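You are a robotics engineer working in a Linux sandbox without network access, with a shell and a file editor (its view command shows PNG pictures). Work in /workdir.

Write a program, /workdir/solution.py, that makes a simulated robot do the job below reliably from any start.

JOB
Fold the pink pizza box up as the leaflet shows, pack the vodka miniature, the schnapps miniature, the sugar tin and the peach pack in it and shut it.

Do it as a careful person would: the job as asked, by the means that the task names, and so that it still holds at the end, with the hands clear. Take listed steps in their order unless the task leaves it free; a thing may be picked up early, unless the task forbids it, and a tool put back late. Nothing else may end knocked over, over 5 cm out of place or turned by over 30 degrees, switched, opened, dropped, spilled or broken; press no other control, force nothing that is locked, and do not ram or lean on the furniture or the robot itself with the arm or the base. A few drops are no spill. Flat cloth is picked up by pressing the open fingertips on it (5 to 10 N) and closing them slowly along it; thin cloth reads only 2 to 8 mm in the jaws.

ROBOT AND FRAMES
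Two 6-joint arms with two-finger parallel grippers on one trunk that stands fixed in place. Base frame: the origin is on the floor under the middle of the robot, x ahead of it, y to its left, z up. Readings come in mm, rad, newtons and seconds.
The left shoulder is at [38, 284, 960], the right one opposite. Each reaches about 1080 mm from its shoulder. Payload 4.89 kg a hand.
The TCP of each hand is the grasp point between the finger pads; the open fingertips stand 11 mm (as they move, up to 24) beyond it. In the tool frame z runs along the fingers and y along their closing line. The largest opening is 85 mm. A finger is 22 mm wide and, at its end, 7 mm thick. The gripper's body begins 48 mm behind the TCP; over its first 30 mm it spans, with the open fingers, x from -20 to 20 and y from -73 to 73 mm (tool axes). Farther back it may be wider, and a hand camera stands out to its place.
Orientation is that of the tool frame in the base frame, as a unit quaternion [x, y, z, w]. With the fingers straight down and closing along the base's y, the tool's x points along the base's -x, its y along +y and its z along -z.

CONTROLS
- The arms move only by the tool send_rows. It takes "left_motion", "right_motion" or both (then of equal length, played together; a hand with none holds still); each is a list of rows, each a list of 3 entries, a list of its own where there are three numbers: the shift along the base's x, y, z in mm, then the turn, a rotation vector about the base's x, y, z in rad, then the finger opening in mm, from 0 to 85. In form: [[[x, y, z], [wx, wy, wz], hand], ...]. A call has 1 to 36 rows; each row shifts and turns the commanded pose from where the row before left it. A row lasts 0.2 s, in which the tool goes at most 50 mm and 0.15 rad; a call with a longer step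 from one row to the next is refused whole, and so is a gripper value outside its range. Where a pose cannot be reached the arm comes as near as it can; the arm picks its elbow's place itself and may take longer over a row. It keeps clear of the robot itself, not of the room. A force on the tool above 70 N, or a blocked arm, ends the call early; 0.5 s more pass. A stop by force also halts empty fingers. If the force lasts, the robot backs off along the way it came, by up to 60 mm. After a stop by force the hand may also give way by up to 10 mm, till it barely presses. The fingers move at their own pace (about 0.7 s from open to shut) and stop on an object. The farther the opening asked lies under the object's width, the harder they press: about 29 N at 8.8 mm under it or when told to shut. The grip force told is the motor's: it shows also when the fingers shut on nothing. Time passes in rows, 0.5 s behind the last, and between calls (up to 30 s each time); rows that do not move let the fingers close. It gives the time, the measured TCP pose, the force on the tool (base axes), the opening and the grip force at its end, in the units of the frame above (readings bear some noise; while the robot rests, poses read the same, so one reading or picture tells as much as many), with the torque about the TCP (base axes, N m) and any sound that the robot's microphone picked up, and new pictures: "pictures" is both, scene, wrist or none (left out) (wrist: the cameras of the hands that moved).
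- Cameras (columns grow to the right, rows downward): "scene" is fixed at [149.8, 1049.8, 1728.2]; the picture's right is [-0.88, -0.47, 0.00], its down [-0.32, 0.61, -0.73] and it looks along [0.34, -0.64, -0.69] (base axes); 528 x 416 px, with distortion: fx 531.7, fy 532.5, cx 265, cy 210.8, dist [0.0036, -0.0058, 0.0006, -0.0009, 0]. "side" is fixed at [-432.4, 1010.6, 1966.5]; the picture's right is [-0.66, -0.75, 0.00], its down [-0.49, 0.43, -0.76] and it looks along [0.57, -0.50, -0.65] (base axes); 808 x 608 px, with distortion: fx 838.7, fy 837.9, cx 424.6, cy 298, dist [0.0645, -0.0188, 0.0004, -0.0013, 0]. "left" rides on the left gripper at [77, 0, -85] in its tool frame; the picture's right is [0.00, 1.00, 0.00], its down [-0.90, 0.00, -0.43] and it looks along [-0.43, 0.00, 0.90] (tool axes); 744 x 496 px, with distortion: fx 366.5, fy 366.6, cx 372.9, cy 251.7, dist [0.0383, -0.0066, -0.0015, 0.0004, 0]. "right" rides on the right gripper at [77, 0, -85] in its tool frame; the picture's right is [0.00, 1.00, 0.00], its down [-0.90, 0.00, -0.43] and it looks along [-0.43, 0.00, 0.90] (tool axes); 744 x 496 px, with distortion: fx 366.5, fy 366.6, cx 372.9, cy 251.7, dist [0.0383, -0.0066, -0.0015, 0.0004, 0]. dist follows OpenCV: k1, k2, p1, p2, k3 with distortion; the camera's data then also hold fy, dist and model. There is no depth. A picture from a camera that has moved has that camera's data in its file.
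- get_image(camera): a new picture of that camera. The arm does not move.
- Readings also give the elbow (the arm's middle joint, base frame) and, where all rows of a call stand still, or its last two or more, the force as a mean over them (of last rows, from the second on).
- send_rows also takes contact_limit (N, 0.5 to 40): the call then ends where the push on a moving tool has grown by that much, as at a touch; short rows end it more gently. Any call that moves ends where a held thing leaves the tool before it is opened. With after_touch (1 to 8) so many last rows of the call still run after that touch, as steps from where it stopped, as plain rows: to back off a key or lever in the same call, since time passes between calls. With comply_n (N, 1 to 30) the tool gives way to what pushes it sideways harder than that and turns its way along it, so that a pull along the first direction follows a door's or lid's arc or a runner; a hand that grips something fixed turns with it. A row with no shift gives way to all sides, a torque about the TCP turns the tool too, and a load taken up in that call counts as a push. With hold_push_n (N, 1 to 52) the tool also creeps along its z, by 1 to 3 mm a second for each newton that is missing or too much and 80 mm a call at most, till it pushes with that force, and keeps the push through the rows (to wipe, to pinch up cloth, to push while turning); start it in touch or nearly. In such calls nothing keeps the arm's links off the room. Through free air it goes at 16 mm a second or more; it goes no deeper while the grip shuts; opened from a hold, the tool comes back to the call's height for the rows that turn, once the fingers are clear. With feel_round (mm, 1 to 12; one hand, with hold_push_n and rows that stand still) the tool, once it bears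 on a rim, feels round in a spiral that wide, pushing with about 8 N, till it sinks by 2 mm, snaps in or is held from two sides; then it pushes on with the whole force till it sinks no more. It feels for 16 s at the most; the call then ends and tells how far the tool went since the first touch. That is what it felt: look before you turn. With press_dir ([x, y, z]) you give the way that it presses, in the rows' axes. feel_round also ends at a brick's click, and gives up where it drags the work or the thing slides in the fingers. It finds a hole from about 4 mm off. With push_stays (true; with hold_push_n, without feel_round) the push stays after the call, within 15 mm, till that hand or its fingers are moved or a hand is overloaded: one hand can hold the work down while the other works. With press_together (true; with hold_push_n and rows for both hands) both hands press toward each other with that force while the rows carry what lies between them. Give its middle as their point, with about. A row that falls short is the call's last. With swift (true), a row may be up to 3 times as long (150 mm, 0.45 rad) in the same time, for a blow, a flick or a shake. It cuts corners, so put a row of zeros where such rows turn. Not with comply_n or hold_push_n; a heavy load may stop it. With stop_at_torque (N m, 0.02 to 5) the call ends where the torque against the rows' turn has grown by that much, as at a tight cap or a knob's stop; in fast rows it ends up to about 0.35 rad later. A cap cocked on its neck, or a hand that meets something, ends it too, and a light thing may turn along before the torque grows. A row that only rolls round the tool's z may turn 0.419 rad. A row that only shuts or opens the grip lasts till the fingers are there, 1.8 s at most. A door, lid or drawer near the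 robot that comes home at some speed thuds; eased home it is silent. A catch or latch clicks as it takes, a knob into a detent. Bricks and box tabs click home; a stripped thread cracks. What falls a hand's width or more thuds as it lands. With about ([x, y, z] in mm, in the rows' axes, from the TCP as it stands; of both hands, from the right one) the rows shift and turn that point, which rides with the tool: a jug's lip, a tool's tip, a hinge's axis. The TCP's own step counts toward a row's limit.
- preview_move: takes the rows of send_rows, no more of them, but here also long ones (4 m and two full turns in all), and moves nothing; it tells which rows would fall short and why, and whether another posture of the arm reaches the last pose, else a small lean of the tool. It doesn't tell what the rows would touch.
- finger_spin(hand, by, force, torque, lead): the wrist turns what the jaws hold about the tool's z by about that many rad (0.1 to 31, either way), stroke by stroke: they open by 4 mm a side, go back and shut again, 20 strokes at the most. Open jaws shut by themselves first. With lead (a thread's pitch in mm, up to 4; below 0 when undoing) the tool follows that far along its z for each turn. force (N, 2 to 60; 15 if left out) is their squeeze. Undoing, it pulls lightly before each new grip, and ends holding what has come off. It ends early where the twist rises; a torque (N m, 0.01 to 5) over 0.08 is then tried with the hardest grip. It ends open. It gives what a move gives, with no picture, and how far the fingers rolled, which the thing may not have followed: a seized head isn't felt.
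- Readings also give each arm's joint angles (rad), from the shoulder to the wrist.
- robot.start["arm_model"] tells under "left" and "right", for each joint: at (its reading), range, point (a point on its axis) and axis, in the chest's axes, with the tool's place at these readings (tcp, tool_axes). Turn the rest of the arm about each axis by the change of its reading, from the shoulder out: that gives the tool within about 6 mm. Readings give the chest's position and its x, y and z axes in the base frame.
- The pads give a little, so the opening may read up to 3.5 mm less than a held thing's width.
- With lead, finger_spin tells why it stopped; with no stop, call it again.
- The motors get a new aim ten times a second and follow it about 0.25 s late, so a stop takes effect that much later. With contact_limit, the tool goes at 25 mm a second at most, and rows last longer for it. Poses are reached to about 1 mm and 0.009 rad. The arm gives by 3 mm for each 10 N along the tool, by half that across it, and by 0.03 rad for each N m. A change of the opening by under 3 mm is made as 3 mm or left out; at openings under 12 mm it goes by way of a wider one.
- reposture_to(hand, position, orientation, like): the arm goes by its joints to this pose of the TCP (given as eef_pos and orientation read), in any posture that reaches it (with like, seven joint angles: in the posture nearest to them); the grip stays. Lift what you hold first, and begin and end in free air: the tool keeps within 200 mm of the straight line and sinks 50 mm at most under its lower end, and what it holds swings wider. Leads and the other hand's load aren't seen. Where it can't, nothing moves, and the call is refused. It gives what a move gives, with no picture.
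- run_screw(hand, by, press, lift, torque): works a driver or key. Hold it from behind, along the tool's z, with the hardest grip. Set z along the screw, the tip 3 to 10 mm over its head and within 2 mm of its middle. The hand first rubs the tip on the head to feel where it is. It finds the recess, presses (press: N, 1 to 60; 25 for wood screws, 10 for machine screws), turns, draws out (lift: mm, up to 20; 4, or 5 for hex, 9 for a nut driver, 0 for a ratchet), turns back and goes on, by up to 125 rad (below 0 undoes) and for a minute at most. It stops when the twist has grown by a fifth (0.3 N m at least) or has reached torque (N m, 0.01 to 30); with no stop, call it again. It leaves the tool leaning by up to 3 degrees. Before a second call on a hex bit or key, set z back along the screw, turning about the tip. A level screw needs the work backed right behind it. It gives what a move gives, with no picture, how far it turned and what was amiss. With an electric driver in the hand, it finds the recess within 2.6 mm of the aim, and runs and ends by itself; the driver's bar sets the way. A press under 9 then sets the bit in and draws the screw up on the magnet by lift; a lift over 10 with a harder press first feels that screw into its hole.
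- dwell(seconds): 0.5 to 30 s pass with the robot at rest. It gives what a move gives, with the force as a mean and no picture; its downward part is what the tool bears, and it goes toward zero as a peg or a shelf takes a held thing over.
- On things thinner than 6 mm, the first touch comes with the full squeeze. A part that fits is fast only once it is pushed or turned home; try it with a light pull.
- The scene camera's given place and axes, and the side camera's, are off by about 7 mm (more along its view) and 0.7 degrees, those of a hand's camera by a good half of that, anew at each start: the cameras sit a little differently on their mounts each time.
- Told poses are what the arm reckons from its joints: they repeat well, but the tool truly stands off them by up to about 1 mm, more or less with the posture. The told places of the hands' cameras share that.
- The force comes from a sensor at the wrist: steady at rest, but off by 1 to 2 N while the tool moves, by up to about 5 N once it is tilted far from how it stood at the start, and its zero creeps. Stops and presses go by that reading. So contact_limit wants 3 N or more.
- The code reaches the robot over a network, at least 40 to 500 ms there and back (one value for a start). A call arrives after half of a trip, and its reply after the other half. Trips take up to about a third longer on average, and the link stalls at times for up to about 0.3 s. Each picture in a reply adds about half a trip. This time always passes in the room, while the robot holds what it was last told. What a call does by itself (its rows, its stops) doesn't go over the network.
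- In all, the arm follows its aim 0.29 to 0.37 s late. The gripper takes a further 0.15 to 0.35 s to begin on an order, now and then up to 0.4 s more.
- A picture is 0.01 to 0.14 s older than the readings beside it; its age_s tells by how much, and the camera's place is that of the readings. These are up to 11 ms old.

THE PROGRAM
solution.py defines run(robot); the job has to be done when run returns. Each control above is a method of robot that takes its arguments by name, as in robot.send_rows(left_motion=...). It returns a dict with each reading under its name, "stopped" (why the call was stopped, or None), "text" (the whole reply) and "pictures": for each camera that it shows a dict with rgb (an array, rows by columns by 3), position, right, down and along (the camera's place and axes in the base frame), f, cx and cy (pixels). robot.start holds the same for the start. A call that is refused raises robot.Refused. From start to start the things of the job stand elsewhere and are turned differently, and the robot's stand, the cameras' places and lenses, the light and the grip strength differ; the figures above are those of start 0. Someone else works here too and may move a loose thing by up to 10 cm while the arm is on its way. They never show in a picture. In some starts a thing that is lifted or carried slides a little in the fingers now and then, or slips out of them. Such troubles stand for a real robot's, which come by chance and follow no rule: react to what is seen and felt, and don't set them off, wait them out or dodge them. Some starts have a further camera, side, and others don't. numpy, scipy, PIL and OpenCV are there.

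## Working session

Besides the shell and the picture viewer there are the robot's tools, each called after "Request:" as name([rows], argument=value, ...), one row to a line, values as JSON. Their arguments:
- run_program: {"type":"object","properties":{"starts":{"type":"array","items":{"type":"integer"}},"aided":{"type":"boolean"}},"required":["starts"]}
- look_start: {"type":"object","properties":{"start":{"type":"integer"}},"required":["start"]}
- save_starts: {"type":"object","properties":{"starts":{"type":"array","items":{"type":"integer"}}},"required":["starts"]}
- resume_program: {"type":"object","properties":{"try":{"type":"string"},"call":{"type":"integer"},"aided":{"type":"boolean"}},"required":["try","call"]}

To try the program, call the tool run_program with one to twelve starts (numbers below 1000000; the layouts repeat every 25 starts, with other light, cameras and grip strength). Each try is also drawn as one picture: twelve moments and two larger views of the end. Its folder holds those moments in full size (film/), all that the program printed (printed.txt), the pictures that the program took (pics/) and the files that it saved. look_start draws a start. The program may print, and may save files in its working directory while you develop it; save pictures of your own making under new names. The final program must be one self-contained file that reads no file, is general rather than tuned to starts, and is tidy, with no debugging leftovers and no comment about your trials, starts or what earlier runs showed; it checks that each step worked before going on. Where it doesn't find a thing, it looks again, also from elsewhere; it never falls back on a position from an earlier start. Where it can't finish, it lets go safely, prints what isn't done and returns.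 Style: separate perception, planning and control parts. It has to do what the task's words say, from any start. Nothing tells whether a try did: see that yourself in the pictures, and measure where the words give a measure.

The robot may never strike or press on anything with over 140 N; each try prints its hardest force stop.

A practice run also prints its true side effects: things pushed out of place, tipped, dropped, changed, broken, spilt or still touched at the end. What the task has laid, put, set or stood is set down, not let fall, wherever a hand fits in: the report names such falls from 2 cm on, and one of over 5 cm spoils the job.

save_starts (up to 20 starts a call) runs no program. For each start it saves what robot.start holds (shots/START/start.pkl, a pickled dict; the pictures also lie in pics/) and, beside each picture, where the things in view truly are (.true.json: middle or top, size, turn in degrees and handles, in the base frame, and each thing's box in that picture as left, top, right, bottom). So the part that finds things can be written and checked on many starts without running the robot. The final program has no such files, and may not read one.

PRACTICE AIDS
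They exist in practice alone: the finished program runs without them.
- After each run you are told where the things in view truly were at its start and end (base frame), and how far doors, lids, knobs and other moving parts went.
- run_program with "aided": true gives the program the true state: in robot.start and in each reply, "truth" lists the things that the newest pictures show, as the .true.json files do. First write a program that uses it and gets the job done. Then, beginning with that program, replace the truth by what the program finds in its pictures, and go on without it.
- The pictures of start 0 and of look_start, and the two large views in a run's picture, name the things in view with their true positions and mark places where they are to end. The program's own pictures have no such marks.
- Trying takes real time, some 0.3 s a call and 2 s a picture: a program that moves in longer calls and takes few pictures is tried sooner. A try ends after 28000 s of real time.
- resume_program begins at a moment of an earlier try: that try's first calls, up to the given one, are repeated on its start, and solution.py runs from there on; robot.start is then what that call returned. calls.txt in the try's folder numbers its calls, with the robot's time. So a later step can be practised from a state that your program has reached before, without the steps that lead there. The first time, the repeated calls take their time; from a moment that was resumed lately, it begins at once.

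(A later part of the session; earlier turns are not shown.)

```bash
cd /workdir && cat src/e_job.py; cat dev/wrap.py; cat dev/sec.sh dev/from.sh
```

```text
# ======================================================================================
# The job
# ======================================================================================

def spot_blank(bench):
    """Find the wall and the flat blank roughly, from where the hands are or else from elsewhere.  Tells the views."""
    for aim in (None, *OVERVIEWS):
        if aim:
            bench.park('right')
            bench.arms.travel('left', [aim])
        views = [bench.view(camera) for camera in ('scene', *HANDS)]
        bench.arms.wall = find_wall(views, WORK_AREA[2])
        blank, _ = calibrate(search_box(Box(WORK_AREA, 0), views, 400, range(-180, 180, 3)), views, 30)
        if max(agreement(blank, view) for view in views) > 0.3:
            bench.box = blank
            return views
    raise Failure('the blank is not in sight')


def survey(bench):
    """Measure the blank's place, the table's height and the wall, and learn how the cameras sit on their mounts."""
    first_views, close_views = spot_blank(bench), []
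    for hand, other in (HANDS[::-1], HANDS):
        bench.park(other)
        close_views += [bench.view_from(hand, aim) for aim in SURVEY[hand]]
    floor = Aim(UP * CARD, 180)
    bench.travel('left', [floor.at_height(CLEAR)])
    bench.box.origin[2] += bench.touch_down('left', floor, 25)
    bench.park('left')
    views = [*first_views, *close_views, bench.view('scene')]
    bench.box, mounts = calibrate(bench.box, views, 0.3)
    if min(agreement(bench.box, view) for view in close_views) < 0.4:
        raise Failure('the views of the blank do not agree')
    bench.mounts = mounts
    bench.arms.wall = find_wall(views, bench.table)


def catch_edge(bench, hand, crease, first):
    """Drag a panel's free edge up from the table by friction: once to bend it, again to get under it."""
    bench.find_box(hand, crease.aim(0, -5).at_height(CLEAR))
    crease = crease.within_reach(hand, bench.box, bench.arms.wall)
    crease = replace(crease, point=crease.point + UP * (bench.touch_down(hand, crease.aim(0, -5), 5) - 0.5))
    inward = -heading(crease.outward)
    low = crease.aim(0, 1).shifted(-UP)
    bench.move(hand, [crease.aim(0, -4).shifted(-2 * UP), low.shifted(-UP)], step=2)
    bench.press(hand, [low] * 5 + crease.arc(8, (first / 8, first), 1), inward, 18)
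    bench.move(hand, [crease.aim(first / 2, -7), crease.aim(0, -6).shifted(-UP), low], step=6)
    bench.press(hand, [crease.aim(0, 1)] * 3 + crease.arc(6, (5, 30), 1), inward, 18)
    return crease


def fold_panel(bench, hand, panel, crease, top, seconds, wanted):
    """Fold a panel over to top and keep it there for some seconds, so that it springs back to about wanted."""
    if bench.box.fold(panel) < 55:
        crease = catch_edge(bench, hand, crease, 34)
    else:
        bench.travel(hand, [crease.aim(40, 8).at_height(CLEAR)])
    bench.move(hand, crease.arc(8, (40, 75), (8, 11)) + crease.arc(12, (76, 88), 11, (81, 24)), step=8, rest=2)
    bench.move(hand, crease.arc(6, (95, top), 11, 24), step=8, rest=2)
    if seconds:
        bench.arms.wait(seconds)
    bench.move(hand, crease.arc(5, (120, 65), 11, 24) + [crease.aim(65, 11, 24).at_height(CLEAR)], step=20)
    ears = {name: -25 for name, child in PANELS.items() if child.parent == panel}
    bench.box = bench.box.folded({panel: wanted, **ears})
    above = Aim(crease.point - 55 * heading(crease.outward) + UP * CLEAR, crease.spin, 24)
    angle = bench.look(hand, above, [{panel: angle} for angle in (10, 20, *range(55, 116, 10))])[panel]
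    if angle < wanted - 12:
        raise Failure(f'the {panel} stands at {angle:.0f} degrees')


def fold_side(bench, side):
    sign, outward, hand = (1, 0, 'left') if side == 'right' else (-1, 180, 'right')
    bench.hold(side, holder(bench.box, side, vec(10 - 60 * sign, 0), outward + 180, 22), 40)
    fold_panel(bench, hand, f'{side} side', Crease(vec(sign * 101.5, 0), outward, 49, outward + 90), 160, 7.5, 90)


def fold_ear(bench, side, end):
    """Swing an ear in past its place.

    A back ear has to stay square, or the back wall jams under it.  A front ear's fold
    pulls the side outward, which is then set upright again.
    """
    ear, sign, row = f'{side} {end} ear', 1 if side == 'right' else -1, 1 if end == 'back' else -1
    if end == 'back':
        hand, spin = 'left', 90 if side == 'right' else 135
        bench.hold('right', holder(bench.box, 'right', vec(0, -45), 270, 22), 30)
    elif side == 'right':
        hand, spin = 'left', 90
        bench.hold('right', holder(bench.box, 'right', vec(-50, 0), 180, 22), 30)
    else:
        hand, spin = 'right', 180
        bench.hold('left', Aim(vec(0, 45, CARD), 90, pitch=25), 30)
    sweep = ear_sweep(sign, row, spin, np.linspace(-45, 145 if end == 'front' else 157, 16))
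    back = ear_sweep(sign, row, spin, np.linspace(125, 60, 4))
    bench.look(hand, sweep[0].at_height(CLEAR))
    bench.travel(hand, sweep[:1])
    bench.move(hand, sweep, step=12, rest=1)
    bench.arms.wait(7)
    bench.move(hand, back + [back[-1].at_height(CLEAR)], step=30)
    if end == 'front':
        upright = touching(Aim(vec(sign * 101, -70, 40), spin, pitch=5), vec(-sign, 0))
        beside = upright.shifted(vec(19 * sign, 0))
        bench.move(hand, [beside.at_height(70), beside])
        bench.move(hand, [upright, beside], step=6)
        bench.move(hand, [beside.at_height(CLEAR)])
    bench.box = bench.box.folded({ear: 83 if end == 'front' else 92})
    angles = bench.look(hand, Aim(vec(sign * 60, row * 90, 130), spin), [{ear: angle} for angle in range(-40, 41, 10)])
    if angles[ear] < 50:
        raise Failure(f'the {ear} did not fold')


def see_front(bench, aim=FRONT_LOOKOUT):
    angles = bench.look('right', aim, PART_FOLDED)
    bench.box = bench.box.folded({name: angles[name] for name in FRONT})


def lift_front(bench):
    """Lift the front wall by its far edge, which bends it at its top as well."""
    wall = Crease(vec(0, -91.5), 270, 103.5, 180)
    catch_edge(bench, 'right', Crease(vec(0, -141), 270, 54, 180), 50)
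    bench.move('right', wall.arc(3, (22, 32), 15) + wall.arc(5, (38, 62), (17, 23)), step=9)
    bench.move('right', wall.arc(8, (64, 80), (23, 25), (81, 48)), step=12, rest=5)
    bench.move('right', wall.arc(4, (70, 35), (20, 0), 48), step=20)
    bench.box = bench.box.folded(LIFTED)
    see_front(bench, wall.aim(55, 20, 20).at_height(130))
    if bench.box.fold(*FRONT) < 38:
        raise Failure('the front wall did not come up')


def let_go_of_front(bench, opening):
    bench.arms.grip('right', opening)
    bench.travel('right', [Aim(vec(0, -88, 75), 180, opening)], step=20)
    see_front(bench)


def roll_down(bench):
    """Roll the inner wall down over the ears, till the two walls are between the jaws."""
    bend = bench.box.fold('wall top', 'inner wall')
    way, astride = (FROM_BEHIND, []) if bend > 75 else (over_the_top(bend), ASTRIDE)
    bench.travel('right', [way[0].at_height(130), way[0]])
    bench.box = bench.box.folded(BENT_OVER)
    bench.move('right', way, step=6, rest=4)
    bench.move('right', astride, step=3, rest=2)
    if bench.move('right', DOWN_THE_INSIDE, step=2, rest=4, contact_limit=25) or bench.arms.width('right') > 27:
        let_go_of_front(bench, 48)
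        raise Failure('the inner wall did not go down')


def pinch_front(bench):
    """Pinch the inner wall to the front wall, so that the tabs come over their slots and stay there."""
    bench.move('right', [Aim(vec(0, -85, 19), 180)], rest=4)
    for pull in (8, 16, 24, 32):        # weak jaws need the arm's help to drag the tabs over the floor
        bench.press('right', [], vec(0, -0.9, 0.436), pull, rest=6)
        if bench.arms.width('right') < 11 or bench.fingertips('right')[1] < -100:
            break
    bench.press('right', [], vec(0, -0.9, 0.436), 2, rest=6)
    bench.box = bench.box.folded(ROLLED_IN)
    let_go_of_front(bench, 30)
    if bench.box.fold('front wall') < 80:
        raise Failure('the inner wall sprang back')


def press_tabs_home(bench):
    on_top = Aim(vec(0, -86, 56), 180)
    bench.travel('right', [on_top.at_height(80)])
    bench.travel('right', [on_top], step=8)
    for force in (24, 32, 40, 50):
        bench.press('right', [], -UP, force, rest=10)
        if bench.arms.clicks >= 2:
            bench.box = bench.box.folded(ROLLED_IN)
            return
        if bench.fingertips('right')[2] < 42:
            break
    let_go_of_front(bench, 0)
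    raise Failure('the tabs did not click')


def lock_front(bench):
    bench.hold('left', Aim(vec(0, 45, CARD), 90, pitch=25), 40)
    if bench.box.fold(*FRONT) < 38:
        lift_front(bench)
    if bench.box.fold('front wall') < 80:
        roll_down(bench)
        pinch_front(bench)
    press_tabs_home(bench)


def make_room(bench):
    """Draw the box forward over the place that its front wall has left, till both arms have room at the lid."""
    shift = vec(0, -np.clip(560 - bench.box.local(SHOULDERS['left'])[1], 0, 95))
    if shift[1] >= -10:
        return
    wall, lookout = Aim(vec(0, -88, 28), 180, 36), Aim(vec(0, -30, 170), 180, 36)
    bench.find_box('right', lookout)
    bench.travel('right', [wall.at_height(70), wall])
    bench.arms.grip('right', 0)
    if not bench.arms.holds('right'):
        raise Failure('the jaws missed the front wall')
    bench.move('right', [wall.shifted(shift).opened(0)], step=10)
    bench.arms.grip('right', wall.opening)
    goal = bench.box.place(shift)
    bench.box = replace(bench.box, origin=goal)
    bench.travel('right', [wall.at_height(70)])
    bench.find_box('right', lookout)
    if np.linalg.norm(bench.box.origin - goal) > 25:
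        raise Failure('the box did not come along')


def measure_lid(bench):
    """Find the box from the side.  Tells how far its lid has swung up from the table."""
    changes = [lid_angles(swing, set_in_lid) for swing, set_in_lid in product(range(0, 181, 6), (0, 15, 30, 45))]
    for rise in (0, 0, 60):
        view = bench.view_from('right', LID_LOOKOUT.shifted(UP * rise))
        places = bench.box, replace(relocate(bench.box, view), angles=bench.box.angles)
        found = max((fit_box(likeliest(box, view, changes), view) for box in places), key=lambda box: agreement(box, view))
        if agreement(found, view) > 0.5:
            lid = {name: found.angles[name] for name in ('back wall', 'lid')}
            bench.box = replace(found, angles={**bench.box.angles, **lid})
            return sum(lid.values())
    raise Failure('the lid was not made out')


def lift_far_edge(bench):
    """Bend the flap just enough for a finger to get under it."""
    bench.hold('right', holder(bench.box, 'right', vec(0, 175), 270, 22), 40)
    crease = catch_edge(bench, 'left', FLAP_CREASE, 34)
    bench.move('left', [crease.aim(40, 8)] * 3 + [crease.aim(20, -8), crease.aim(20, -8).at_height(CLEAR)], step=15)
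    bench.box = bench.box.folded({'back wall': 0, 'lid': 0, 'flap': 22})
    bench.arms.travel('right', [bench.arms.present('right').shifted(UP * (CLEAR + 20))])


def raise_back_wall(bench):
    """Lift the lid and push it on till the back wall stands at the ears.  It springs part of the way back."""
    lift_far_edge(bench)
    bench.hold('right', Aim(vec(0, -32, CARD), 270, pitch=32), 25)
    beside = behind_flap(0).shifted(vec(0, 16))
    bench.find_box('left', FLAP_CREASE.aim(0, -5).at_height(CLEAR))
    bench.travel('left', [beside.shifted(UP * 30), beside])
    bench.move('left', [behind_flap(swing) for swing in range(0, 116, 5)], step=12, rest=5)
    bench.move('left', [behind_flap(swing) for swing in range(105, 34, -10)])
    bench.box = bench.box.folded({'back wall': 33, 'lid': 6})
    bench.clear_hands()
    if measure_lid(bench) < 28:
        raise Failure('the lid did not come up')


def fold_on_lid(bench, hand, holding, panel, *fold):
    """Fold a panel of the lid while the other hand holds the lid flat, which tips the tray up."""
    other, = set(HANDS) - {hand}
    at_rest = {name: bench.box.angles.get(name, 0) for name in ('floor', 'back wall', 'lid')}
    bench.hold(other, holding, 40, onto_lid(holding))
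    way_out = bench.placed(onto_lid(holding)[::-1])
    bench.box = bench.box.folded({'floor': sum(at_rest.values()) - 10, 'back wall': 0, 'lid': 0})
    try:
        fold_panel(bench, hand, panel, *fold)
    finally:
        bench.box = bench.box.folded(at_rest)
        bench.park(hand)
        bench.arms.travel(other, way_out)


def fold_wing(bench, side):
    sign, outward, hand = (1, 0, 'left') if side == 'right' else (-1, 180, 'right')
    holding = holder(bench.box, side, vec(-2.5 - 52.5 * sign, 225), outward + 180, 27)
    fold_on_lid(bench, hand, holding, f'{side} wing', Crease(vec(sign * 97, 225), outward, 41, 90), 165, 7.5, 96)


def fold_flap(bench):
    """The flap is left short of square: its spring against the front wall keeps the lid shut."""
    fold_on_lid(bench, 'left', holder(bench.box, 'right', vec(0, 175), 270, 22), 'flap', FLAP_CREASE, 135, 0, 68)


def see_things(bench, aim):
    """Look at the goods that are still to be packed, from an aim of the base frame."""
    bench.arms.travel('right', [aim])
    seen = find_things(bench.view('right'), bench.table, [bench.box.place(place) for place in bench.packed.values()])
    bench.things.update(seen)
    return seen


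def locate(bench, name):
    for aim in lookouts(bench.box, bench.arms.wall):
        if name in see_things(bench, aim):
            return bench.things[name]
    raise Failure(f'the {name} was not found')


def slide(bench, thing, top, shift):
    """Draw a thing over the table with the shut fingers on its top."""
    arms = bench.arms
    arms.travel('right', [top.shifted(UP * 80), top.shifted(UP * 8)])
    arms.move('right', [top.shifted(-UP * 5)], step=2, contact_limit=3)
    arms.press('right', [], -UP, 6, rest=4)
    arms.press('right', [arms.present('right').shifted(shift)], -UP, 6, step=8)
    arms.travel('right', [arms.present('right').shifted(UP * 80)])
    bench.things[thing.name] = replace(thing, origin=thing.origin + shift)


def approach(bench, name):
    """Come over the thing, till a last look shows it where the hand expects it.  Tells the aims to take and put it."""
    thing, settled = bench.things.get(name) or locate(bench, name), False
    for _ in range(10):
        scene = bench.box, bench.arms.wall, obstacles_for(thing, bench.box, bench.things)
        transfer = best_transfer(thing, *scene)
        if settled and transfer:
            return transfer
        if settled:
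            slide(bench, thing, *best_slide(thing, *scene))
            bench.find_box('right', BOX_LOOKOUT)
            thing, settled = bench.things[name], False
            continue
        above = transfer[0].shifted(UP * 60) if transfer else Aim(thing.origin + vec(-60, 20, 130), 190, WIDE, pitch=15)
        seen = see_things(bench, above).get(name) or locate(bench, name)
        thing, settled = seen, np.linalg.norm(seen.origin - thing.origin) < 10
    raise Failure(f'the hand did not get at the {name}')


def pick_up(bench, name, take, opening):
    arms = bench.arms
    arms.travel('right', [take.shifted(UP * 60), take.shifted(UP * 25)])
    if arms.move('right', [take], step=5, contact_limit=8):
        raise Failure(f'the fingers met something at the {name}')
    arms.grip('right', opening, rest=3)
    if not arms.holds('right') or arms.width('right') > GOODS[name].width + 3:
        raise Failure(f'the jaws missed the {name}')
    del bench.things[name]
    arms.move('right', [take.opened(opening).shifted(UP * 60)], step=20)
    if not arms.holds('right'):
        raise Failure(f'the {name} slipped out')


def put_down(bench, name, put):
    """Lower the held thing near the box's side till it bears on the floor, move it clear of the lid's wing, and let go."""
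    arms = bench.arms
    beside = put.shifted(vec(5 * np.sign(put.point[0]), 0))
    above = beside.shifted(UP * 60)
    for limit in (4, 8, 12):
        arms.travel('right', carrying(arms.present('right').at_height(bench.table + above.point[2]),
                                      above.placed(bench.box), arms.wall))
        if limit > 4 or not bench.box_seen_in_place():
            bench.find_box('right', above.at(BOX_LOOKOUT.point), slack=8)
            bench.travel('right', [above])
        touched = arms.holds('right') and bench.move('right', [beside.shifted(-UP * 8)], step=4, contact_limit=limit)
        if not touched or not arms.holds('right'):
            raise Failure(f'the {name} slipped out')
        height = bench.fingertips('right')[2]
        if height < put.point[2] + 10:
            bench.move('right', [put.at_height(height + 1)], step=2)
            arms.grip('right', GOODS[name].width + 6, rest=3)
            arms.travel('right', [arms.present('right').shifted(UP * 100)], step=20)
            return
    raise Failure(f'the {name} does not go into its place')


def pack(bench, name):
    bench.find_box('right', BOX_LOOKOUT)
    take, put = approach(bench, name)
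    pick_up(bench, name, take, put.opening)
    put_down(bench, name, put)
    bench.find_box('right', BOX_LOOKOUT)
    bench.things[name] = Thing(bench.box.place(GOODS[name].slot), bench.box.yaw, name)
    see_things(bench, BOX_LOOKOUT.placed(bench.box))
    if not bench.box.contains(bench.things[name].origin):
        raise Failure(f'the {name} lies outside the box')
    bench.packed[name] = bench.box.local(bench.things[name].origin)


def shut_lid(bench):
    """Swing the lid over, tuck the flap in behind the front wall with the other finger, and press the lid down."""
    swing = measure_lid(bench)
    if swing >= SHUT:
        return
    set_in_lid = np.clip(bench.box.angles['lid'] - lid_angles(swing)['lid'], 0, 45)
    way = [behind_lid(angle, set_in_lid) for angle in np.linspace(np.clip(swing - 6, 15, 150), 158, 26)]
    bench.hold('right', Aim(vec(-90, -96, 51), 270).leaning(35, 228), 15, slack=10)
    bench.travel('left', [way[0].backed(100).at_height(280), way[0].backed(100)])
    bench.move('left', way, step=15)
    tuck = [way[-1].opened(81)] + [tucking(160, fold) for fold in (66, 76, 86, 96, 106, 116)]
    bench.move('left', [aim for aim in tuck for _ in range(4)])       # slowly, since the jaws lag behind the arm
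    bench.move('left', [tucking(angle, 116) for angle in (163, 166, 169.5)], step=3, rest=2)
    bench.move('left', [tucking(169.5, fold) for fold in (106, 96, 86, 76) for _ in range(4)])
    bench.move('left', [behind_lid(angle).opened(75) for angle in (170, 174, 178, 181)], step=4, rest=8)
    bench.travel('left', [behind_lid(170).opened(75)], step=8)
    bench.box = bench.box.folded({'back wall': 88, 'lid': 92})
    bench.clear_hands()
    swing = measure_lid(bench)
    if swing < SHUT:
        raise Failure(f'the lid stands open by {180 - swing:.0f} degrees')


STEPS = [
    ('find the blank', survey),
    ('fold the left side', fold_side, 'left'),
    ('fold the right side', fold_side, 'right'),
    ('fold the right front ear', fold_ear, 'right', 'front'),
    ('fold the left front ear', fold_ear, 'left', 'front'),
    ('lock the front wall', lock_front),
    ('make room for the lid', make_room),
    ('fold the right back ear', fold_ear, 'right', 'back'),
    ('fold the left back ear', fold_ear, 'left', 'back'),
    ('raise the back wall', raise_back_wall),
    ('fold the right wing', fold_wing, 'right'),
    ('fold the left wing', fold_wing, 'left'),
    ('fold the flap', fold_flap),
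    *((f'pack the {name}', pack, name) for name in GOODS),
    ('shut the lid', shut_lid),
]


def carry_out(bench, title, step, *arguments):
    """Try a step a few times; the hands are clear of the work after each try.  Tells whether it worked."""
    for _ in range(6):
        try:
            try:
                step(bench, *arguments)
                return True
            finally:
                bench.clear_hands()
        except (Failure, bench.arms.robot.Refused) as trouble:
            print(f'Trying to {title}: {trouble}.')
    return False


def run(robot):
    bench = Bench(robot)
    for number, step in enumerate(STEPS):
        if not carry_out(bench, *step):
            print('Not done:', ', '.join(title for title, *_ in STEPS[number:]) + '.')
            return
    print('The box is folded, packed and shut.')


# ---- development wrapper: logs calls, truth and views --------------------------------
import sys as _sys, pickle as _pickle, traceback as _tb, copy as _copy, time as _time
np.set_printoptions(precision=1, suppress=True, linewidth=220)
_SHORT={'left side':'LS','right side':'RS','left front ear':'LFE','right front ear':'RFE','left back ear':'LBE','right back ear':'RBE','front wall':'FW','wall top':'WT','inner wall':'IW','back wall':'BW','lid':'LID','left lid wing':'LW','right lid wing':'RW','lid flap':'FL'}
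class _Proxy:
    def __init__(s, robot):
        s.r=robot; s.start=robot.start; s.Refused=robot.Refused; s.n=globals().get('_N0',0); s.T={}; s.shown={}; s.log=open('log.txt','w'); s.views=[]; s.bench=None; s.states={}
        s.truth(robot.start)
    def truth(s,o):
        s.fresh=[]
        for x in o.get('truth') or []: s.T[x['name']]=x; s.fresh.append(x['name'])
    def true_box(s):
        b=s.T.get('pink pizza box')
        if not b: return None
        c=np.array(b['centre'][:2]+[740.]); yaw=b['yaw']
        P={'front wall':(0,-91.5),'back wall':(0,91.5),'left side':(-101.5,0),'right side':(101.5,0)}
        pr=[(0j,complex(*b['centre'][:2]))]+[(complex(*v),complex(*s.T['pink pizza box '+k]['pivot'][:2])) for k,v in P.items() if 'pink pizza box '+k in s.fresh]
        if len(pr)>2:
            a,cc=np.array(pr).T; r=((cc-cc.mean())*np.conj(a-a.mean())).sum(); r/=abs(r); t=cc.mean()-r*a.mean(); c=np.array([t.real,t.imag,740.]); yaw=np.degrees(np.angle(r))
        return Box(c,yaw,{k.replace('lid ','') :s.T['pink pizza box '+k]['now'] for k in _SHORT if 'pink pizza box '+k in s.T})
    def state(s):
        out=[]
        for k,v in _SHORT.items():
            x=s.T.get('pink pizza box '+k)
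            if x and abs(x['now']-s.shown.get(k,0))>0.7: s.shown[k]=x['now']; out.append(f"{v}={x['now']:.0f}")
        for k in GOODS:
            x=s.T.get(k)
            if x:
                v=np.array(x['centre']+[x['yaw'],x['tilt']])
                if np.abs(v-s.shown.get(k,0)).max()>1.5: s.shown[k]=v; out.append(f"{k[:4]}{s.bench.box.local(v[:3]).round()}y{(v[3]+90-s.bench.box.yaw)%360:.0f}t{v[4]:.0f}")
        b=s.true_box()
        if b: out.insert(0,f"err{s.bench.box.local(b.origin)}{b.yaw-s.bench.box.yaw:+.1f}"+(f" tilt{s.T['pink pizza box']['tilt']}" if s.T['pink pizza box']['tilt'] else ''))
        return ' '.join(out)
    def note(s,*a): print('   #',*a,file=s.log,flush=True)
    def __getattr__(s,name):
        def call(**kw):
            f=_sys._getframe(1); names=[]
            while f:
                if isinstance(f.f_locals.get('self'),Bench): s.bench=f.f_locals['self']
                if f.f_code.co_name in ('run','_run','carry_out'): break
                if f.f_code.co_name not in ('move','travel','<listcomp>','picture','view','call'): names.append(f"{f.f_code.co_name}:{f.f_lineno-f.f_code.co_firstlineno}")
                f=f.f_back
            b=s.bench.box
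            s.states[s.n]=dict(origin=b.origin.tolist(),yaw=float(b.yaw),angles={k:float(v) for k,v in b.angles.items()},mounts={k:v.tolist() for k,v in s.bench.mounts.items()},commanded={h:(p.tcp.tolist(),p.angles.tolist(),float(p.opening)) for h,p in s.bench.arms.commanded.items()},step=names[-1] if names else '',wall=s.bench.arms.wall and (s.bench.arms.wall.normal.tolist(),float(s.bench.arms.wall.offset)))
            o=getattr(s.r,name)(**kw); s.n+=1; s.truth(o); line=f"{s.n} {o.get('time_s',0):.0f}s {'<'.join(names[:2])} "
            if name=='get_image':
                p=o['pictures'][kw['camera']]; t=s.true_box()
                s.views.append(dict(n=s.n,camera=kw['camera'],tag=names,true=t and (t.origin,t.yaw,t.angles),T=_copy.deepcopy(s.T),fresh=s.fresh,**s.states[s.n-1])); line+='PIC '+kw['camera']
            else:
                for h in HANDS:
                    if h+'_motion' in kw or name=='dwell':
                        R=Rotation.from_quat(o[h+'_orientation']).as_matrix(); w=o[h+'_grip_width']
                        tip=np.array(o[h+'_eef_pos'])+R@Aim(UP,0,w).tip(); a=tool_angles(R)
                        line+=f"{h[0].upper()}{b.local(tip)} p{a[2]:.0f} g{w:.1f}{'/%.0f'%o[h+'_finger_force'] if o[h+'_finger_force']>2 and w>1 else ''} F{np.array(o[h+'_force'])@turned(UP*b.yaw)}"
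                        if 'catch_edge' in ' '.join(names): line+=f" r{a[1]:.1f} T{np.array(o[h+'_ft_torque'])@R[:,0]*1000:.0f}"
                extra=[l[:110] for l in o['text'].split('\n') if not l.startswith(('time_s','left_','right_','chest','left joints allow','right joints allow','stops so far')) and 'as much as' not in l]
                if extra: line+=f' {extra}'
            print(re.sub(r'\[ +','[',re.sub(' +',' ',line+' '+s.state())),file=s.log,flush=True)
            return o
        return call
_run=run
def run(robot):
    global _P
    _P=_Proxy(robot); _co=carry_out
    def co(bench,title,*a): _P.note(title,'cpu %.0f'%_time.process_time()); return _co(bench,title,*a)
    globals()['carry_out']=co; t0=_time.process_time()
    try:
        if '_RESUME' in globals():
            bench=Bench(_P); r=_RESUME; bench.box=Box(np.array(r['origin']),r['yaw'],r['angles']); bench.mounts={k:np.array(v) for k,v in r['mounts'].items()}
            bench.arms.commanded={h:Pose(np.array(p[0]),np.array(p[1]),p[2]) for h,p in r['commanded'].items()}; _P.bench=bench; bench.arms.wall=Wall(np.array(r['wall'][0]),r['wall'][1])
            _main(bench)
        elif '_main' in globals():
            _P.bench=Bench(_P); _main(_P.bench)
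        else: _run(_P)
    except Exception as e:
        _tb.print_exc(file=_P.log); print('EXC',repr(e)[:300])
    _P.log.flush()
    _pickle.dump(dict(views=_P.views,states=_P.states),open('log.pkl','wb'))
    print('calls',_P.n,'cpu %.0f'%(_time.process_time()-t0))
#!/bin/bash
# sec.sh RUN "title" [n lines] [width]
awk -v t="$2" '/^   #/{on=index($0,t)>0} on' /workdir/runs/$1/log.txt | grep -v "hold:\|park:\|touch_down\|view_from:1" | sed -E 's/ [0-9]+s / /; s/\[.stopped in row ([0-9]+) \((left|right) hand\): (.{22})[^]]*\]/STOP\1 \3/; s/ -?0?\.[0-9]? ?\]([-+][0-9])/]\1/' | head -${3:-40} | cut -c1-${4:-170}
#!/bin/bash
# from.sh RUN first last [call] [pre]
cd /workdir; n=${4:-$(grep -B1 -m1 "^   # .*$2" runs/$1/log.txt | head -1 | cut -d' ' -f1)}
python3 dev/build.py dev/m_from.py $1 $n >/dev/null; printf '_FIRST="%s"; _LAST="%s"; _PRE="%s"\n' "$2" "$3" "$5" >> solution.py; echo call $n
```

```bash
cd /workdir && for s in 115 123; do echo == $s; awk '/^   #/{on=index($0,"left wing")>0} on' runs/060_start$s/log.txt | cut -c1-210 | head -34; done; echo; grep -c slide runs/060_start*/log.txt; cat runs/059_start115/printed.txt runs/059_start123/printed.txt
```

```text
== 115
   # fold the left wing cpu 10
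229 578s view_from:1<find_box:3 L[50.5 159.1 225. ] p19 g0.0 F[-0.2 -0.1 -0.3] err[0.6 -2. -0.2]+0.1
230 0s view_from:2<find_box:3 PIC left err[0.6 -2. -0.2]+0.1
231 582s hold:5<fold_on_lid:4 L[49.9 225.6 9.8] p27 g0.0 F[0.6 0.6 1.6] err[0.2 7.5 -0.2]-0.0 tilt29 BW=28 LID=3
232 584s press:2<hold:7 L[50.2 225.4 7. ] p27 g0.0 F[-8.2 3.9 39.7] err[-0. 8.4 -0.2]-0.2 tilt30
233 586s press:2<hold:9 L[50.2 225.3 6.9] p27 g0.0 F[-1.9 -0.2 40.5] err[-0. 8.4 -0.2]-0.2 tilt30
234 591s view_from:1<find_box:3 R[-100.6 225.3 112.1] p-0 g85.1 F[0.2 -0.2 0.7] r3.7 T35 err[-0. 8.4 -0.2]-0.2 tilt30
235 0s view_from:2<find_box:3 PIC right err[-0. 8.4 -0.2]-0.2 tilt30
236 594s touch_down:2<catch_edge:4 R[-100.6 225.2 7.9] p-0 g85.1 F[1.1 0.3 0.5] r3.6 T142 err[-0.2 8.1 -0.2]-0.3 tilt30
237 596s touch_down:3<catch_edge:4 R[-101. 225.6 0.3] p-0 g85.1 F[1.1 0.6 1.5] r3.7 T158 err[-0.2 8.1 -0.2]-0.3 tilt30
238 597s catch_edge:7<fold_panel:3 R[-94.3 224.6 -0.6] p-0 g86.5 F[-2.7 1. 2.3] r3.2 T67 err[-0.2 8.1 -0.2]-0.3 tilt30
239 601s press:2<press:1 R[-87.6 224.6 21.4] p-0 g85.6 F[-11.7 0.2 1.6] r2.5 T248 err[-0.2 8.1 -0.2]-0.3 tilt30 LW=34
240 603s catch_edge:9<fold_panel:3 R[-95.6 224.9 -0.1] p-0 g85.6 F[-0.8 0.4 2.1] r3.3 T-27 err[-0.2 8.1 -0.2]-0.3 tilt30 LW=12
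241 606s press:2<press:1 R[-83.4 224.6 19.1] p-0 g85.6 F[-6.2 -1. -1.3] r3.0 T28 err[-0.2 8.1 -0.2]-0.3 tilt30 LW=43
242 611s fold_panel:6<fold_on_lid:8 R[-88.2 224.5 27.5] p0 g24.8 F[-1. 0.8 -2. ] err[-0.2 8.1 -0.2]-0.3 tilt30 LW=84
243 613s fold_panel:7<fold_on_lid:8 R[-56.9 224.7 10.4] p-0 g25.3/2 F[-4. 0.1 3.6] err[-0.2 8.1 -0.2]-0.3 tilt30 LW=164
244 621s wait:1<fold_panel:9 L[50.7 225.1 6.9] p27 g0.0 F[-0.8 0.3 40.3]R[-56.7 224.7 10.1] p-0 g25.3 F[-3. 0.2 3.3] err[0.3 8.1 -0.2]+0.1 tilt30 LW=165
245 624s fold_panel:10<fold_on_lid:8 R[-98.6 224.5 111.5] p-0 g24.4 F[1.9 -0.3 0.3] err[0.3 8.1 -0.2]+0.1 tilt30 LW=98
246 626s view_from:1<look:2 R[-41.4 224.6 107.9] p0 g24.4 F[1.1 0.5 0.6] err[0.3 8.1 -0.2]+0.1 tilt30
247 0s view_from:2<look:2 PIC right err[0.3 8.1 -0.2]+0.1 tilt30
248 631s park:9<fold_on_lid:11 R[-416.6 -64.8 199.4] p0 g85.1 F[1.1 -0.2 0.3] err[-1.2 7.9 -0.2]-0.0 tilt30
249 634s fold_on_lid:12<fold_wing:3 L[48.7 159. 121.5] p19 g0.0 F[-0.4 -0.1 -0.5] err[-1.3 -2.4 -0.2]-0.4 LID=4
250 638s park:9<clear_hands:3 L[113.4 495.2 200.2] p0 g84.9 F[0. -0.9 0. ] err[-1.3 -2.5 -0.2]-0.5
== 123
   # fold the left wing cpu 10
229 628s view_from:1<find_box:3 L[50.8 160.4 225.5] p18 g0.0 F[-0.5 -0.2 0.7] err[1.2 -2.2 -0.2]+0.6
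230 0s view_from:2<find_box:3 PIC left err[1.2 -2.2 -0.2]+0.6
231 633s hold:5<fold_on_lid:4 L[49.8 224.4 10.4] p27 g0.0 F[0.6 0.6 1.9] err[-0.5 8.1 -0.2]+0.0 tilt29 BW=28 LID=3
232 635s press:2<hold:7 L[49.9 224.4 7.2] p27 g0.0 F[-8. 6.1 40.7] err[-0.7 9.2 -0.2]+0.1 tilt31
233 637s press:2<hold:9 L[49.8 224.3 7.1] p27 g0.0 F[-3.5 1.4 38.7] err[-0.7 9.2 -0.2]+0.1 tilt31
234 641s view_from:1<find_box:3 R[-101.6 226.5 112.8] p0 g85.3 F[-0.4 -0.9 0. ] r3.2 T-51 err[-0.7 9.2 -0.2]+0.1 tilt31
235 0s view_from:2<find_box:3 PIC right err[-0.7 9.2 -0.2]+0.1 tilt31
236 644s touch_down:2<catch_edge:4 R[-100.5 223.6 7.9] p0 g85.3 F[-0.1 0. -0.3] r3.6 T-33 err[2.9 9.4 -0.2]+0.2 tilt31
237 646s touch_down:3<catch_edge:4 R[-100.5 225.6 0. ] p0 g85.3 F[-0.5 -0.4 0.6] r3.6 T-37 err[3. 9.2 -0.2]+0.1 tilt31
238 648s catch_edge:7<fold_panel:3 R[-94.7 224.8 -1.6] p0 g86.4 F[-1.2 0.5 3. ] r3.7 T-168 err[3. 9.2 -0.2]+0.1 tilt31
239 651s press:2<press:1 R[-86.3 224.6 20.5] p0 g85.7 F[-10.2 0.5 -0.2] r3.1 T76 err[3.6 9.3 -0.2]+0.3 tilt31 LW=34
240 654s catch_edge:9<fold_panel:3 R[-94.1 224.1 -0.6] p0 g86.0 F[-1.3 -0.3 1.9] r3.7 T-131 err[3.6 9.3 -0.2]+0.3 tilt31 LW=13
241 657s press:2<press:1 R[-82.3 224.8 17.7] p0 g85.3 F[-6.1 0.5 -1.7] r3.4 T-79 err[3.6 9.3 -0.2]+0.3 tilt31 LW=43
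242 662s fold_panel:6<fold_on_lid:8 R[-88.6 224.4 27.4] p0 g24.5 F[-2.4 0.7 -2. ] err[3.6 9.3 -0.2]+0.3 tilt31 LW=82
243 664s fold_panel:7<fold_on_lid:8 R[-56.8 224.6 10.2] p0 g24.5 F[-2.6 1.4 4.7] err[3.6 9.3 -0.2]+0.3 tilt31 LW=164
244 673s wait:1<fold_panel:9 L[53.5 224.5 7.1] p27 g0.0 F[-0.7 1.3 40.3]R[-56.7 224.6 9.9] p0 g24.5 F[-2.2 1.3 4.2] err[3.6 9.3 -0.2]+0.3 tilt31 LW=165
245 677s fold_panel:10<fold_on_lid:8 R[-98.5 225. 110.5] p0 g24.1 F[-0.3 -0.3 0.4] err[3.6 9.3 -0.2]+0.3 tilt31 LW=98
246 678s view_from:1<look:2 R[-41.6 224.7 106. ] p-0 g24.1 F[-0.1 -0.5 0. ] err[3.6 9.3 -0.2]+0.3 tilt31
247 0s view_from:2<look:2 PIC right err[3.6 9.3 -0.2]+0.3 tilt31
248 683s park:9<fold_on_lid:11 R[-397.9 94.4 200.5] p0 g84.7 F[0.1 -0.3 -0.4] err[2.3 9.7 -0.2]+0.3 tilt31
249 686s fold_on_lid:12<fold_wing:3 L[52. 160.3 119.7] p18 g0.0 F[-0.4 0.7 0.5] err[2. -0.9 -0.2]+0.3 LID=4
250 691s park:9<clear_hands:3 L[165.8 619.4 200.5] p0 g85.3 F[0.3 -0.4 0.4] err[2. -0.7 -0.2]+0.4

runs/060_start103/log.txt:0
runs/060_start115/log.txt:5
runs/060_start123/log.txt:0
Trying to fold the left wing: the fingers found no surface under them.
The box is folded, packed and shut.
Trying to fold the left wing: the fingers found no surface under them.
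The box is folded, packed and shut.
```

```bash
cd /workdir && awk '/^   #/{on=index($0,"vodka")>0} on' runs/060_start103/log.txt | cut -c1-210 | head -50; grep -n "vodk" runs/060_start103/log.txt | head -8 | cut -c1-260; head -3 runs/059_start115/calls.txt | cut -c1-400; ls runs/059_start115
```

```text
   # pack the vodka miniature cpu 14
281 705s view_from:1<find_box:3 R[-31. 0.1 164.7] p-0 g85.1 F[-0.7 -1.1 0.3] err[0.7 -0.8 0.8]+0.0
282 0s view_from:2<find_box:3 PIC right err[0.7 -0.8 0.8]+0.0
283 708s see_things:2<locate:2 R[-11.2 -170.2 279.9] p0 g85.1 F[-0.3 -0.1 -0.3] err[1.8 0.9 0.8]-0.0
284 0s see_things:3<locate:2 PIC right err[1.8 0.9 0.8]-0.0
285 711s see_things:2<approach:14 R[31.1 -153.7 69.4] p-0 g60.5 F[-0.8 -0.5 0.3] err[1.8 0.9 0.8]-0.0
286 0s see_things:3<approach:14 PIC right err[1.8 0.9 0.8]-0.0
287 713s pick_up:2<pack:3 R[32.3 -152.7 34.4] p0 g60.5 F[-0.3 -0.9 0.4] err[1.8 1.1 0.8]-0.1
288 715s pick_up:3<pack:3 R[33. -154.2 9.1] p0 g60.5 F[-0.4 -0.6 0.5] err[1.8 1.1 0.8]-0.1
289 718s grip:3<pick_up:5 R[32.5 -153. 6.1] p0 g44.8/25 F[-0.6 -0.9 0.4] err[1.8 1.1 0.8]-0.1
290 719s pick_up:9<pack:3 R[32.2 -154. 70.3] p-0 g44.8/26 F[-0.3 -0.3 -1. ] err[1.8 0.9 0.8]-0.0 vodk[22. -155. 76.]y186t0
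291 722s put_down:6<pack:4 R[-31.9 39. 69.5] p-0 g44.8/26 F[-0.2 -1. -0.5] err[1.8 1.1 0.8]-0.1 vodk[-42. 39. 75.]y180t4
292 0s box_seen_in_place:2<put_down:8 PIC scene err[1.8 1.1 0.8]-0.1
293 727s put_down:11<pack:4 R[-31.1 40.9 9.5] p0 g44.0/24 F[-0.5 -0.7 0. ] err[1.8 1.1 0.8]-0.1 vodk[-41. 42. 16.]y180t1
294 728s put_down:16<pack:4 R[-27.3 39.7 10.4] p-0 g44.0/23 F[-0.8 -0.2 -1. ] err[1.8 1.1 0.8]-0.1 vodk[-38. 40. 17.]y180t1
295 730s grip:3<put_down:17 R[-27.4 39.8 12. ] p-0 g50.4 F[-0.4 -0.8 -0.3] err[1.8 1.1 0.8]-0.1 vodk[-38. 40. 14.]y180t0
296 732s put_down:18<pack:4 R[-27.7 39.7 112.3] p-0 g50.4 F[0.1 -0.4 -0.7] err[1.8 1.1 0.8]-0.1
297 734s view_from:1<find_box:3 R[-30.2 -0.1 164.7] p-0 g85.1 F[-0.4 0.1 -0.2] err[1.8 1.1 0.8]-0.1
298 0s view_from:2<find_box:3 PIC right err[1.8 1.1 0.8]-0.1
299 736s see_things:2<pack:7 R[-29.1 0.5 165.4] p0 g85.1 F[-0.6 -0.3 -0.3] err[1.6 1.5 0.8]-0.3
300 0s see_things:3<pack:7 PIC right err[1.6 1.5 0.8]-0.3
301 740s park:9<clear_hands:3 R[-283.7 -249.4 200. ] p0 g85.1 F[-0.1 0. -0.4] err[1.7 1.2 0.8]-0.4
2:1 0s spot_blank:6<survey:2 PIC scene err[-84. 160. 0.]+14.0 vodk[-6. -85. 10.]y200t0 schn[4. -195. 10.]y117t0 suga[159. 65. 10.]y7t0 peac[134. -28. 10.]y91t0
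294:   # pack the vodka miniature cpu 14
304:290 719s pick_up:9<pack:3 R[32.2 -154. 70.3] p-0 g44.8/26 F[-0.3 -0.3 -1. ] err[1.8 0.9 0.8]-0.0 vodk[22. -155. 76.]y186t0
305:291 722s put_down:6<pack:4 R[-31.9 39. 69.5] p-0 g44.8/26 F[-0.2 -1. -0.5] err[1.8 1.1 0.8]-0.1 vodk[-42. 39. 75.]y180t4
307:293 727s put_down:11<pack:4 R[-31.1 40.9 9.5] p0 g44.0/24 F[-0.5 -0.7 0. ] err[1.8 1.1 0.8]-0.1 vodk[-41. 42. 16.]y180t1
308:294 728s put_down:16<pack:4 R[-27.3 39.7 10.4] p-0 g44.0/23 F[-0.8 -0.2 -1. ] err[1.8 1.1 0.8]-0.1 vodk[-38. 40. 17.]y180t1
309:295 730s grip:3<put_down:17 R[-27.4 39.8 12. ] p-0 g50.4 F[-0.4 -0.8 -0.3] err[1.8 1.1 0.8]-0.1 vodk[-38. 40. 14.]y180t0
1 0.1 s get_image
2 0.2 s get_image
3 0.4 s get_image
calls.txt
film
film.png
pics
printed.txt
solution.py
```

```bash
cd /workdir && sed -n 272,292p runs/059_start103/calls.txt; echo; sed -n 272,284p runs/060_start103/calls.txt; echo; sed -n 228,243p runs/059_start115/calls.txt; echo; grep -B8 -A14 "slide:3" runs/060_start115/log.txt | cut -c1-200; cat dev/m_from.py dev/build.py
```

```text
272 684.8 s send_rows
273 687.1 s send_rows
274 689.8 s send_rows
275 691.4 s send_rows
276 691.5 s get_image
277 695.5 s send_rows
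278 698.6 s send_rows
279 702.7 s send_rows
280 705.9 s send_rows
281 705.9 s get_image
282 708.8 s send_rows
283 709.0 s get_image
284 712.3 s send_rows
285 712.4 s get_image
286 714.1 s send_rows
287 715.8 s send_rows
288 719.1 s send_rows
289 722.1 s send_rows
290 722.1 s get_image
291 724.0 s send_rows
292 724.2 s get_image

272 678.4 s send_rows
273 683.6 s send_rows
274 685.9 s send_rows
275 688.6 s send_rows
276 690.1 s send_rows
277 690.2 s get_image
278 694.4 s send_rows
279 697.5 s send_rows
280 701.6 s send_rows
281 704.8 s send_rows
282 704.8 s get_image
283 707.8 s send_rows
284 707.8 s get_image

228 572.0 s send_rows
229 575.8 s send_rows
230 579.9 s send_rows
231 579.9 s get_image
232 584.4 s send_rows
233 586.6 s send_rows
234 588.2 s send_rows
235 593.5 s send_rows
236 593.5 s get_image
237 595.6 s send_rows
238 597.4 s send_rows
239 601.5 s send_rows
240 604.7 s send_rows
241 608.5 s send_rows
242 611.4 s send_rows
243 611.5 s get_image

332 810s see_things:2<pack:7 R[-30.4 -0.5 164.7] p0 g85.1 F[1.4 0.2 0.4] err[-2.8 -0.4 -0.2]-0.5
333 0s see_things:3<pack:7 PIC right err[-2.8 -0.4 -0.2]-0.5
334 814s park:9<clear_hands:3 R[-418.2 -62.9 200.2] p0 g85.1 F[1.7 0.4 -0.1] err[-2.8 -0.3 -0.2]-0.6
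   # pack the peach pack cpu 22
335 817s view_from:1<find_box:3 R[-29.6 0.5 164.5] p0 g85.1 F[1.5 -0.2 1. ] err[-2.8 -0.4 -0.2]-0.5
336 0s view_from:2<find_box:3 PIC right err[-2.8 -0.4 -0.2]-0.5
337 821s see_things:2<approach:14 R[82.4 -309. 130.4] p25 g85.1 F[1.1 0.8 0.2] err[-3.4 -0.8 -0.2]-0.3
338 0s see_things:3<approach:14 PIC right err[-3.3 -0.6 -0.2]-0.5
339 826s slide:3<approach:9 R[109.6 -366.2 32.4] p3 g0.0 F[1.6 0. 1. ] err[-3.4 -0.8 -0.2]-0.3
340 828s slide:4<approach:9 R[109.9 -366.1 22.6] p3 g0.0 F[1.7 -0.6 2.4] err[-3.4 -0.8 -0.2]-0.3
341 830s press:2<slide:5 R[109.8 -366. 22.4] p3 g0.0 F[0.4 -0.3 6.3] err[-3.4 -0.8 -0.2]-0.3
342 832s press:2<slide:6 R[94.2 -330.1 22.6] p3 g0.0 F[2.3 -3.2 5.3] err[-3.3 -0.6 -0.2]-0.5 peac[94. -331. 10.]y166t0
343 834s slide:7<approach:9 R[94.3 -329.5 99.2] p3 g0.0 F[1.2 -0.2 0.5] err[-3.4 -0.8 -0.2]-0.3
344 838s view_from:1<find_box:3 R[-30.1 0.3 165. ] p-0 g85.1 F[1.7 -0.2 0.5] err[-3.2 -0.6 -0.2]-0.5
345 0s view_from:2<find_box:3 PIC right err[-3.2 -0.6 -0.2]-0.5
346 842s see_things:2<approach:14 R[94.9 -329.7 74.2] p30 g64.4 F[1.3 -0.4 0.6] err[-3. -1. -0.2]-0.2
347 0s see_things:3<approach:14 PIC right err[-3. -1. -0.2]-0.2
348 844s pick_up:2<pack:3 R[94.6 -329.9 40.3] p30 g64.4 F[1.6 0.1 1.4] err[-3. -0.8 -0.2]-0.4
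349 846s pick_up:3<pack:3 R[96.1 -330.1 14. ] p30 g64.4 F[0.9 0.5 1.1] err[-3. -0.8 -0.2]-0.4
350 848s grip:3<pick_up:5 R[97.7 -330.6 10.8] p30 g47.1/18 F[1.8 0.1 1. ] err[-3. -0.8 -0.2]-0.4
351 850s pick_up:9<pack:3 R[95.6 -329.8 73.8] p30 g47.1/18 F[0.8 -0.2 0.3] err[-3. -1. -0.2]-0.2 peac[93. -329. 73.]y166t0
352 853s put_down:6<pack:4 R[53.7 -25. 74.1] p30 g47.1/18 F[1.8 -0.6 0.6] err[-2.9 -0.8 -0.2]-0.5 peac[50. -25. 73.]y180t0
353 0s box_seen_in_place:2<put_down:8 PIC scene err[-2.9 -0.8 -0.2]-0.5
def _main(bench):
    titles=[s[0] for s in STEPS]
    a=[i for i,t in enumerate(titles) if _FIRST in t][0]; b=[i for i,t in enumerate(titles) if _LAST in t][0]
    exec(_PRE)
    for step in STEPS[a:b+1]:
        if not carry_out(bench,*step): print('FAILED',step[0]); return
import sys,glob,pickle
# build.py [final] | [main.py [run call]]
src=''.join(open(f).read() for f in sorted(glob.glob('/workdir/src/*.py')))
a=sys.argv[1:]
if a!=['final']:
    src+=open('/workdir/dev/wrap.py').read()
    if a: src+=open(a[0]).read()
    if len(a)>1:
        run=sorted(glob.glob('/workdir/runs/'+a[1]+'*'))[-1]; st=pickle.load(open(run+'/log.pkl','rb'))['states'][int(a[2])]
        src+=f'\n_N0={a[2]}\n_RESUME={st!r}\n'; print(run,st['step'])
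open('/workdir/solution.py','w').write(src)
compile(src,'solution.py','exec')
exec(compile(src,'solution.py','exec'),{'__name__':'builtins'})
```

```bash
cd /workdir && dev/from.sh 060_start103 "vodka" "shut the lid" 280
```

```text
call 280
```

Request:
resume_program(try="059_start103", call=279, aided=true)

```text
start 103: the program ran to its end; ended at 937 s after 107 calls; force stops 0; side effects: none; picture: runs/061_start103/film.png
truly, at the start (base frame, mm): pink pizza box middle [616.0, 260.0, 741.0], turned 14.0 degrees; vodka miniature middle [694.0, 15.0, 750.0], turned 110.0 degrees; pink pizza box inside top [616.0, 262.0, 743.0], turned 14.0 degrees; schnapps miniature middle [704.0, -95.0, 750.0], turned 27.0 degrees; sugar tin middle [859.0, 165.0, 750.0], turned -83.0 degrees; peach pack middle [834.0, 72.0, 750.0], turned 1.0 degrees; pink pizza box lid middle [559.0, 480.0, 741.0], turned to 0.0 degrees (shut 90.0, open 0.0); pink pizza box back wall middle [587.0, 373.0, 741.0], turned to -0.0 degrees (shut 90.0, open 0.0); pink pizza box right lid wing middle [671.0, 512.0, 741.0], turned to 0.0 degrees (shut 90.0, open 0.0); pink pizza box left lid wing middle [446.0, 454.0, 741.0], turned to 0.0 degrees (shut 90.0, open 0.0); pink pizza box lid flap middle [532.0, 583.0, 741.0], turned to 0.0 degrees (shut 90.0, open 0.0); pink pizza box right back ear middle [709.0, 403.0, 741.0], turned to 0.0 degrees (shut 90.0, open 0.0); pink pizza box left back ear middle [465.0, 340.0, 741.0], turned to 0.0 degrees (shut 90.0, open 0.0); leaflet middle [842.0, 523.0, 873.0], turned -60.0 degrees; pink pizza box left front ear middle [523.0, 115.0, 741.0], turned to -0.0 degrees (shut 90.0, open 0.0); pink pizza box inner wall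 middle [659.0, 94.0, 741.0], turned to 0.0 degrees (shut 90.0, open 0.0)
truly, at the end (base frame, mm): pink pizza box middle [637.0, 161.0, 741.0], turned 14.0 degrees; vodka miniature middle [588.0, 189.0, 753.0], turned 105.0 degrees; pink pizza box inside top [636.0, 163.0, 743.0], turned 14.0 degrees; schnapps miniature middle [603.0, 127.0, 753.0], turned 105.0 degrees; sugar tin middle [665.0, 214.0, 753.0], turned -72.0 degrees; peach pack middle [691.0, 148.0, 753.0], turned -75.0 degrees; pink pizza box left front ear middle [588.0, 58.0, 766.0], turned to 89.6 degrees (shut 90.0, open 0.0); pink pizza box left side middle [538.0, 136.0, 766.0], turned to 89.5 degrees (shut 90.0, open 0.0); pink pizza box left lid wing middle [543.0, 142.0, 770.0], turned to 94.0 degrees (shut 90.0, open 0.0); pink pizza box wall top middle [658.0, 75.0, 791.0], turned to 88.5 degrees (shut 90.0, open 0.0); pink pizza box front wall middle [659.0, 72.0, 766.0], turned to 89.4 degrees (shut 90.0, open 0.0); pink pizza box inner wall middle [657.0, 79.0, 767.0], turned to 90.7 degrees (shut 90.0, open 0.0); pink pizza box lid flap middle [656.0, 83.0, 768.0], turned to 86.3 degrees (shut 90.0, open 0.0); pink pizza box lid middle [635.0, 168.0, 789.0], turned to 93.4 degrees (shut 90.0, open 0.0); pink pizza box right front ear middle [728.0, 93.0, 766.0], turned to 89.6 degrees (shut 90.0, open 0.0); pink pizza box left back ear middle [543.0, 229.0, 766.0], turned to 89.4 degrees (shut 90.0, open 0.0)
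truly, parts that move: pink pizza box lid turns from 90 (shut) to 0 (open) degrees: 0 at the start, 0 to 93.4 on the way, 93.4 at the end; pink pizza box back wall turns from 90 (shut) to 0 (open) degrees: -0 at the start, -0.2 to 90.6 on the way, 87.5 at the end; pink pizza box right lid wing turns from 90 (shut) to 0 (open) degrees: 0 at the start, 0 to 159.8 on the way, 94.1 at the end; pink pizza box left lid wing turns from 90 (shut) to 0 (open) degrees: 0 at the start, 0 to 159.6 on the way, 94 at the end; pink pizza box lid flap turns from 90 (shut) to 0 (open) degrees: 0 at the start, 0 to 131.1 on the way, 86.3 at the end; pink pizza box right back ear turns from 90 (shut) to 0 (open) degrees: 0 at the start, -43.3 to 154.1 on the way, 90.8 at the end; pink pizza box left back ear turns from 90 (shut) to 0 (open) degrees: 0 at the start, -36.3 to 156.7 on the way, 89.4 at the end; pink pizza box left front ear turns from 90 (shut) to 0 (open) degrees: -0 at the start, -36.4 to 140.4 on the way, 89.6 at the end
calls 387 cpu 17
```

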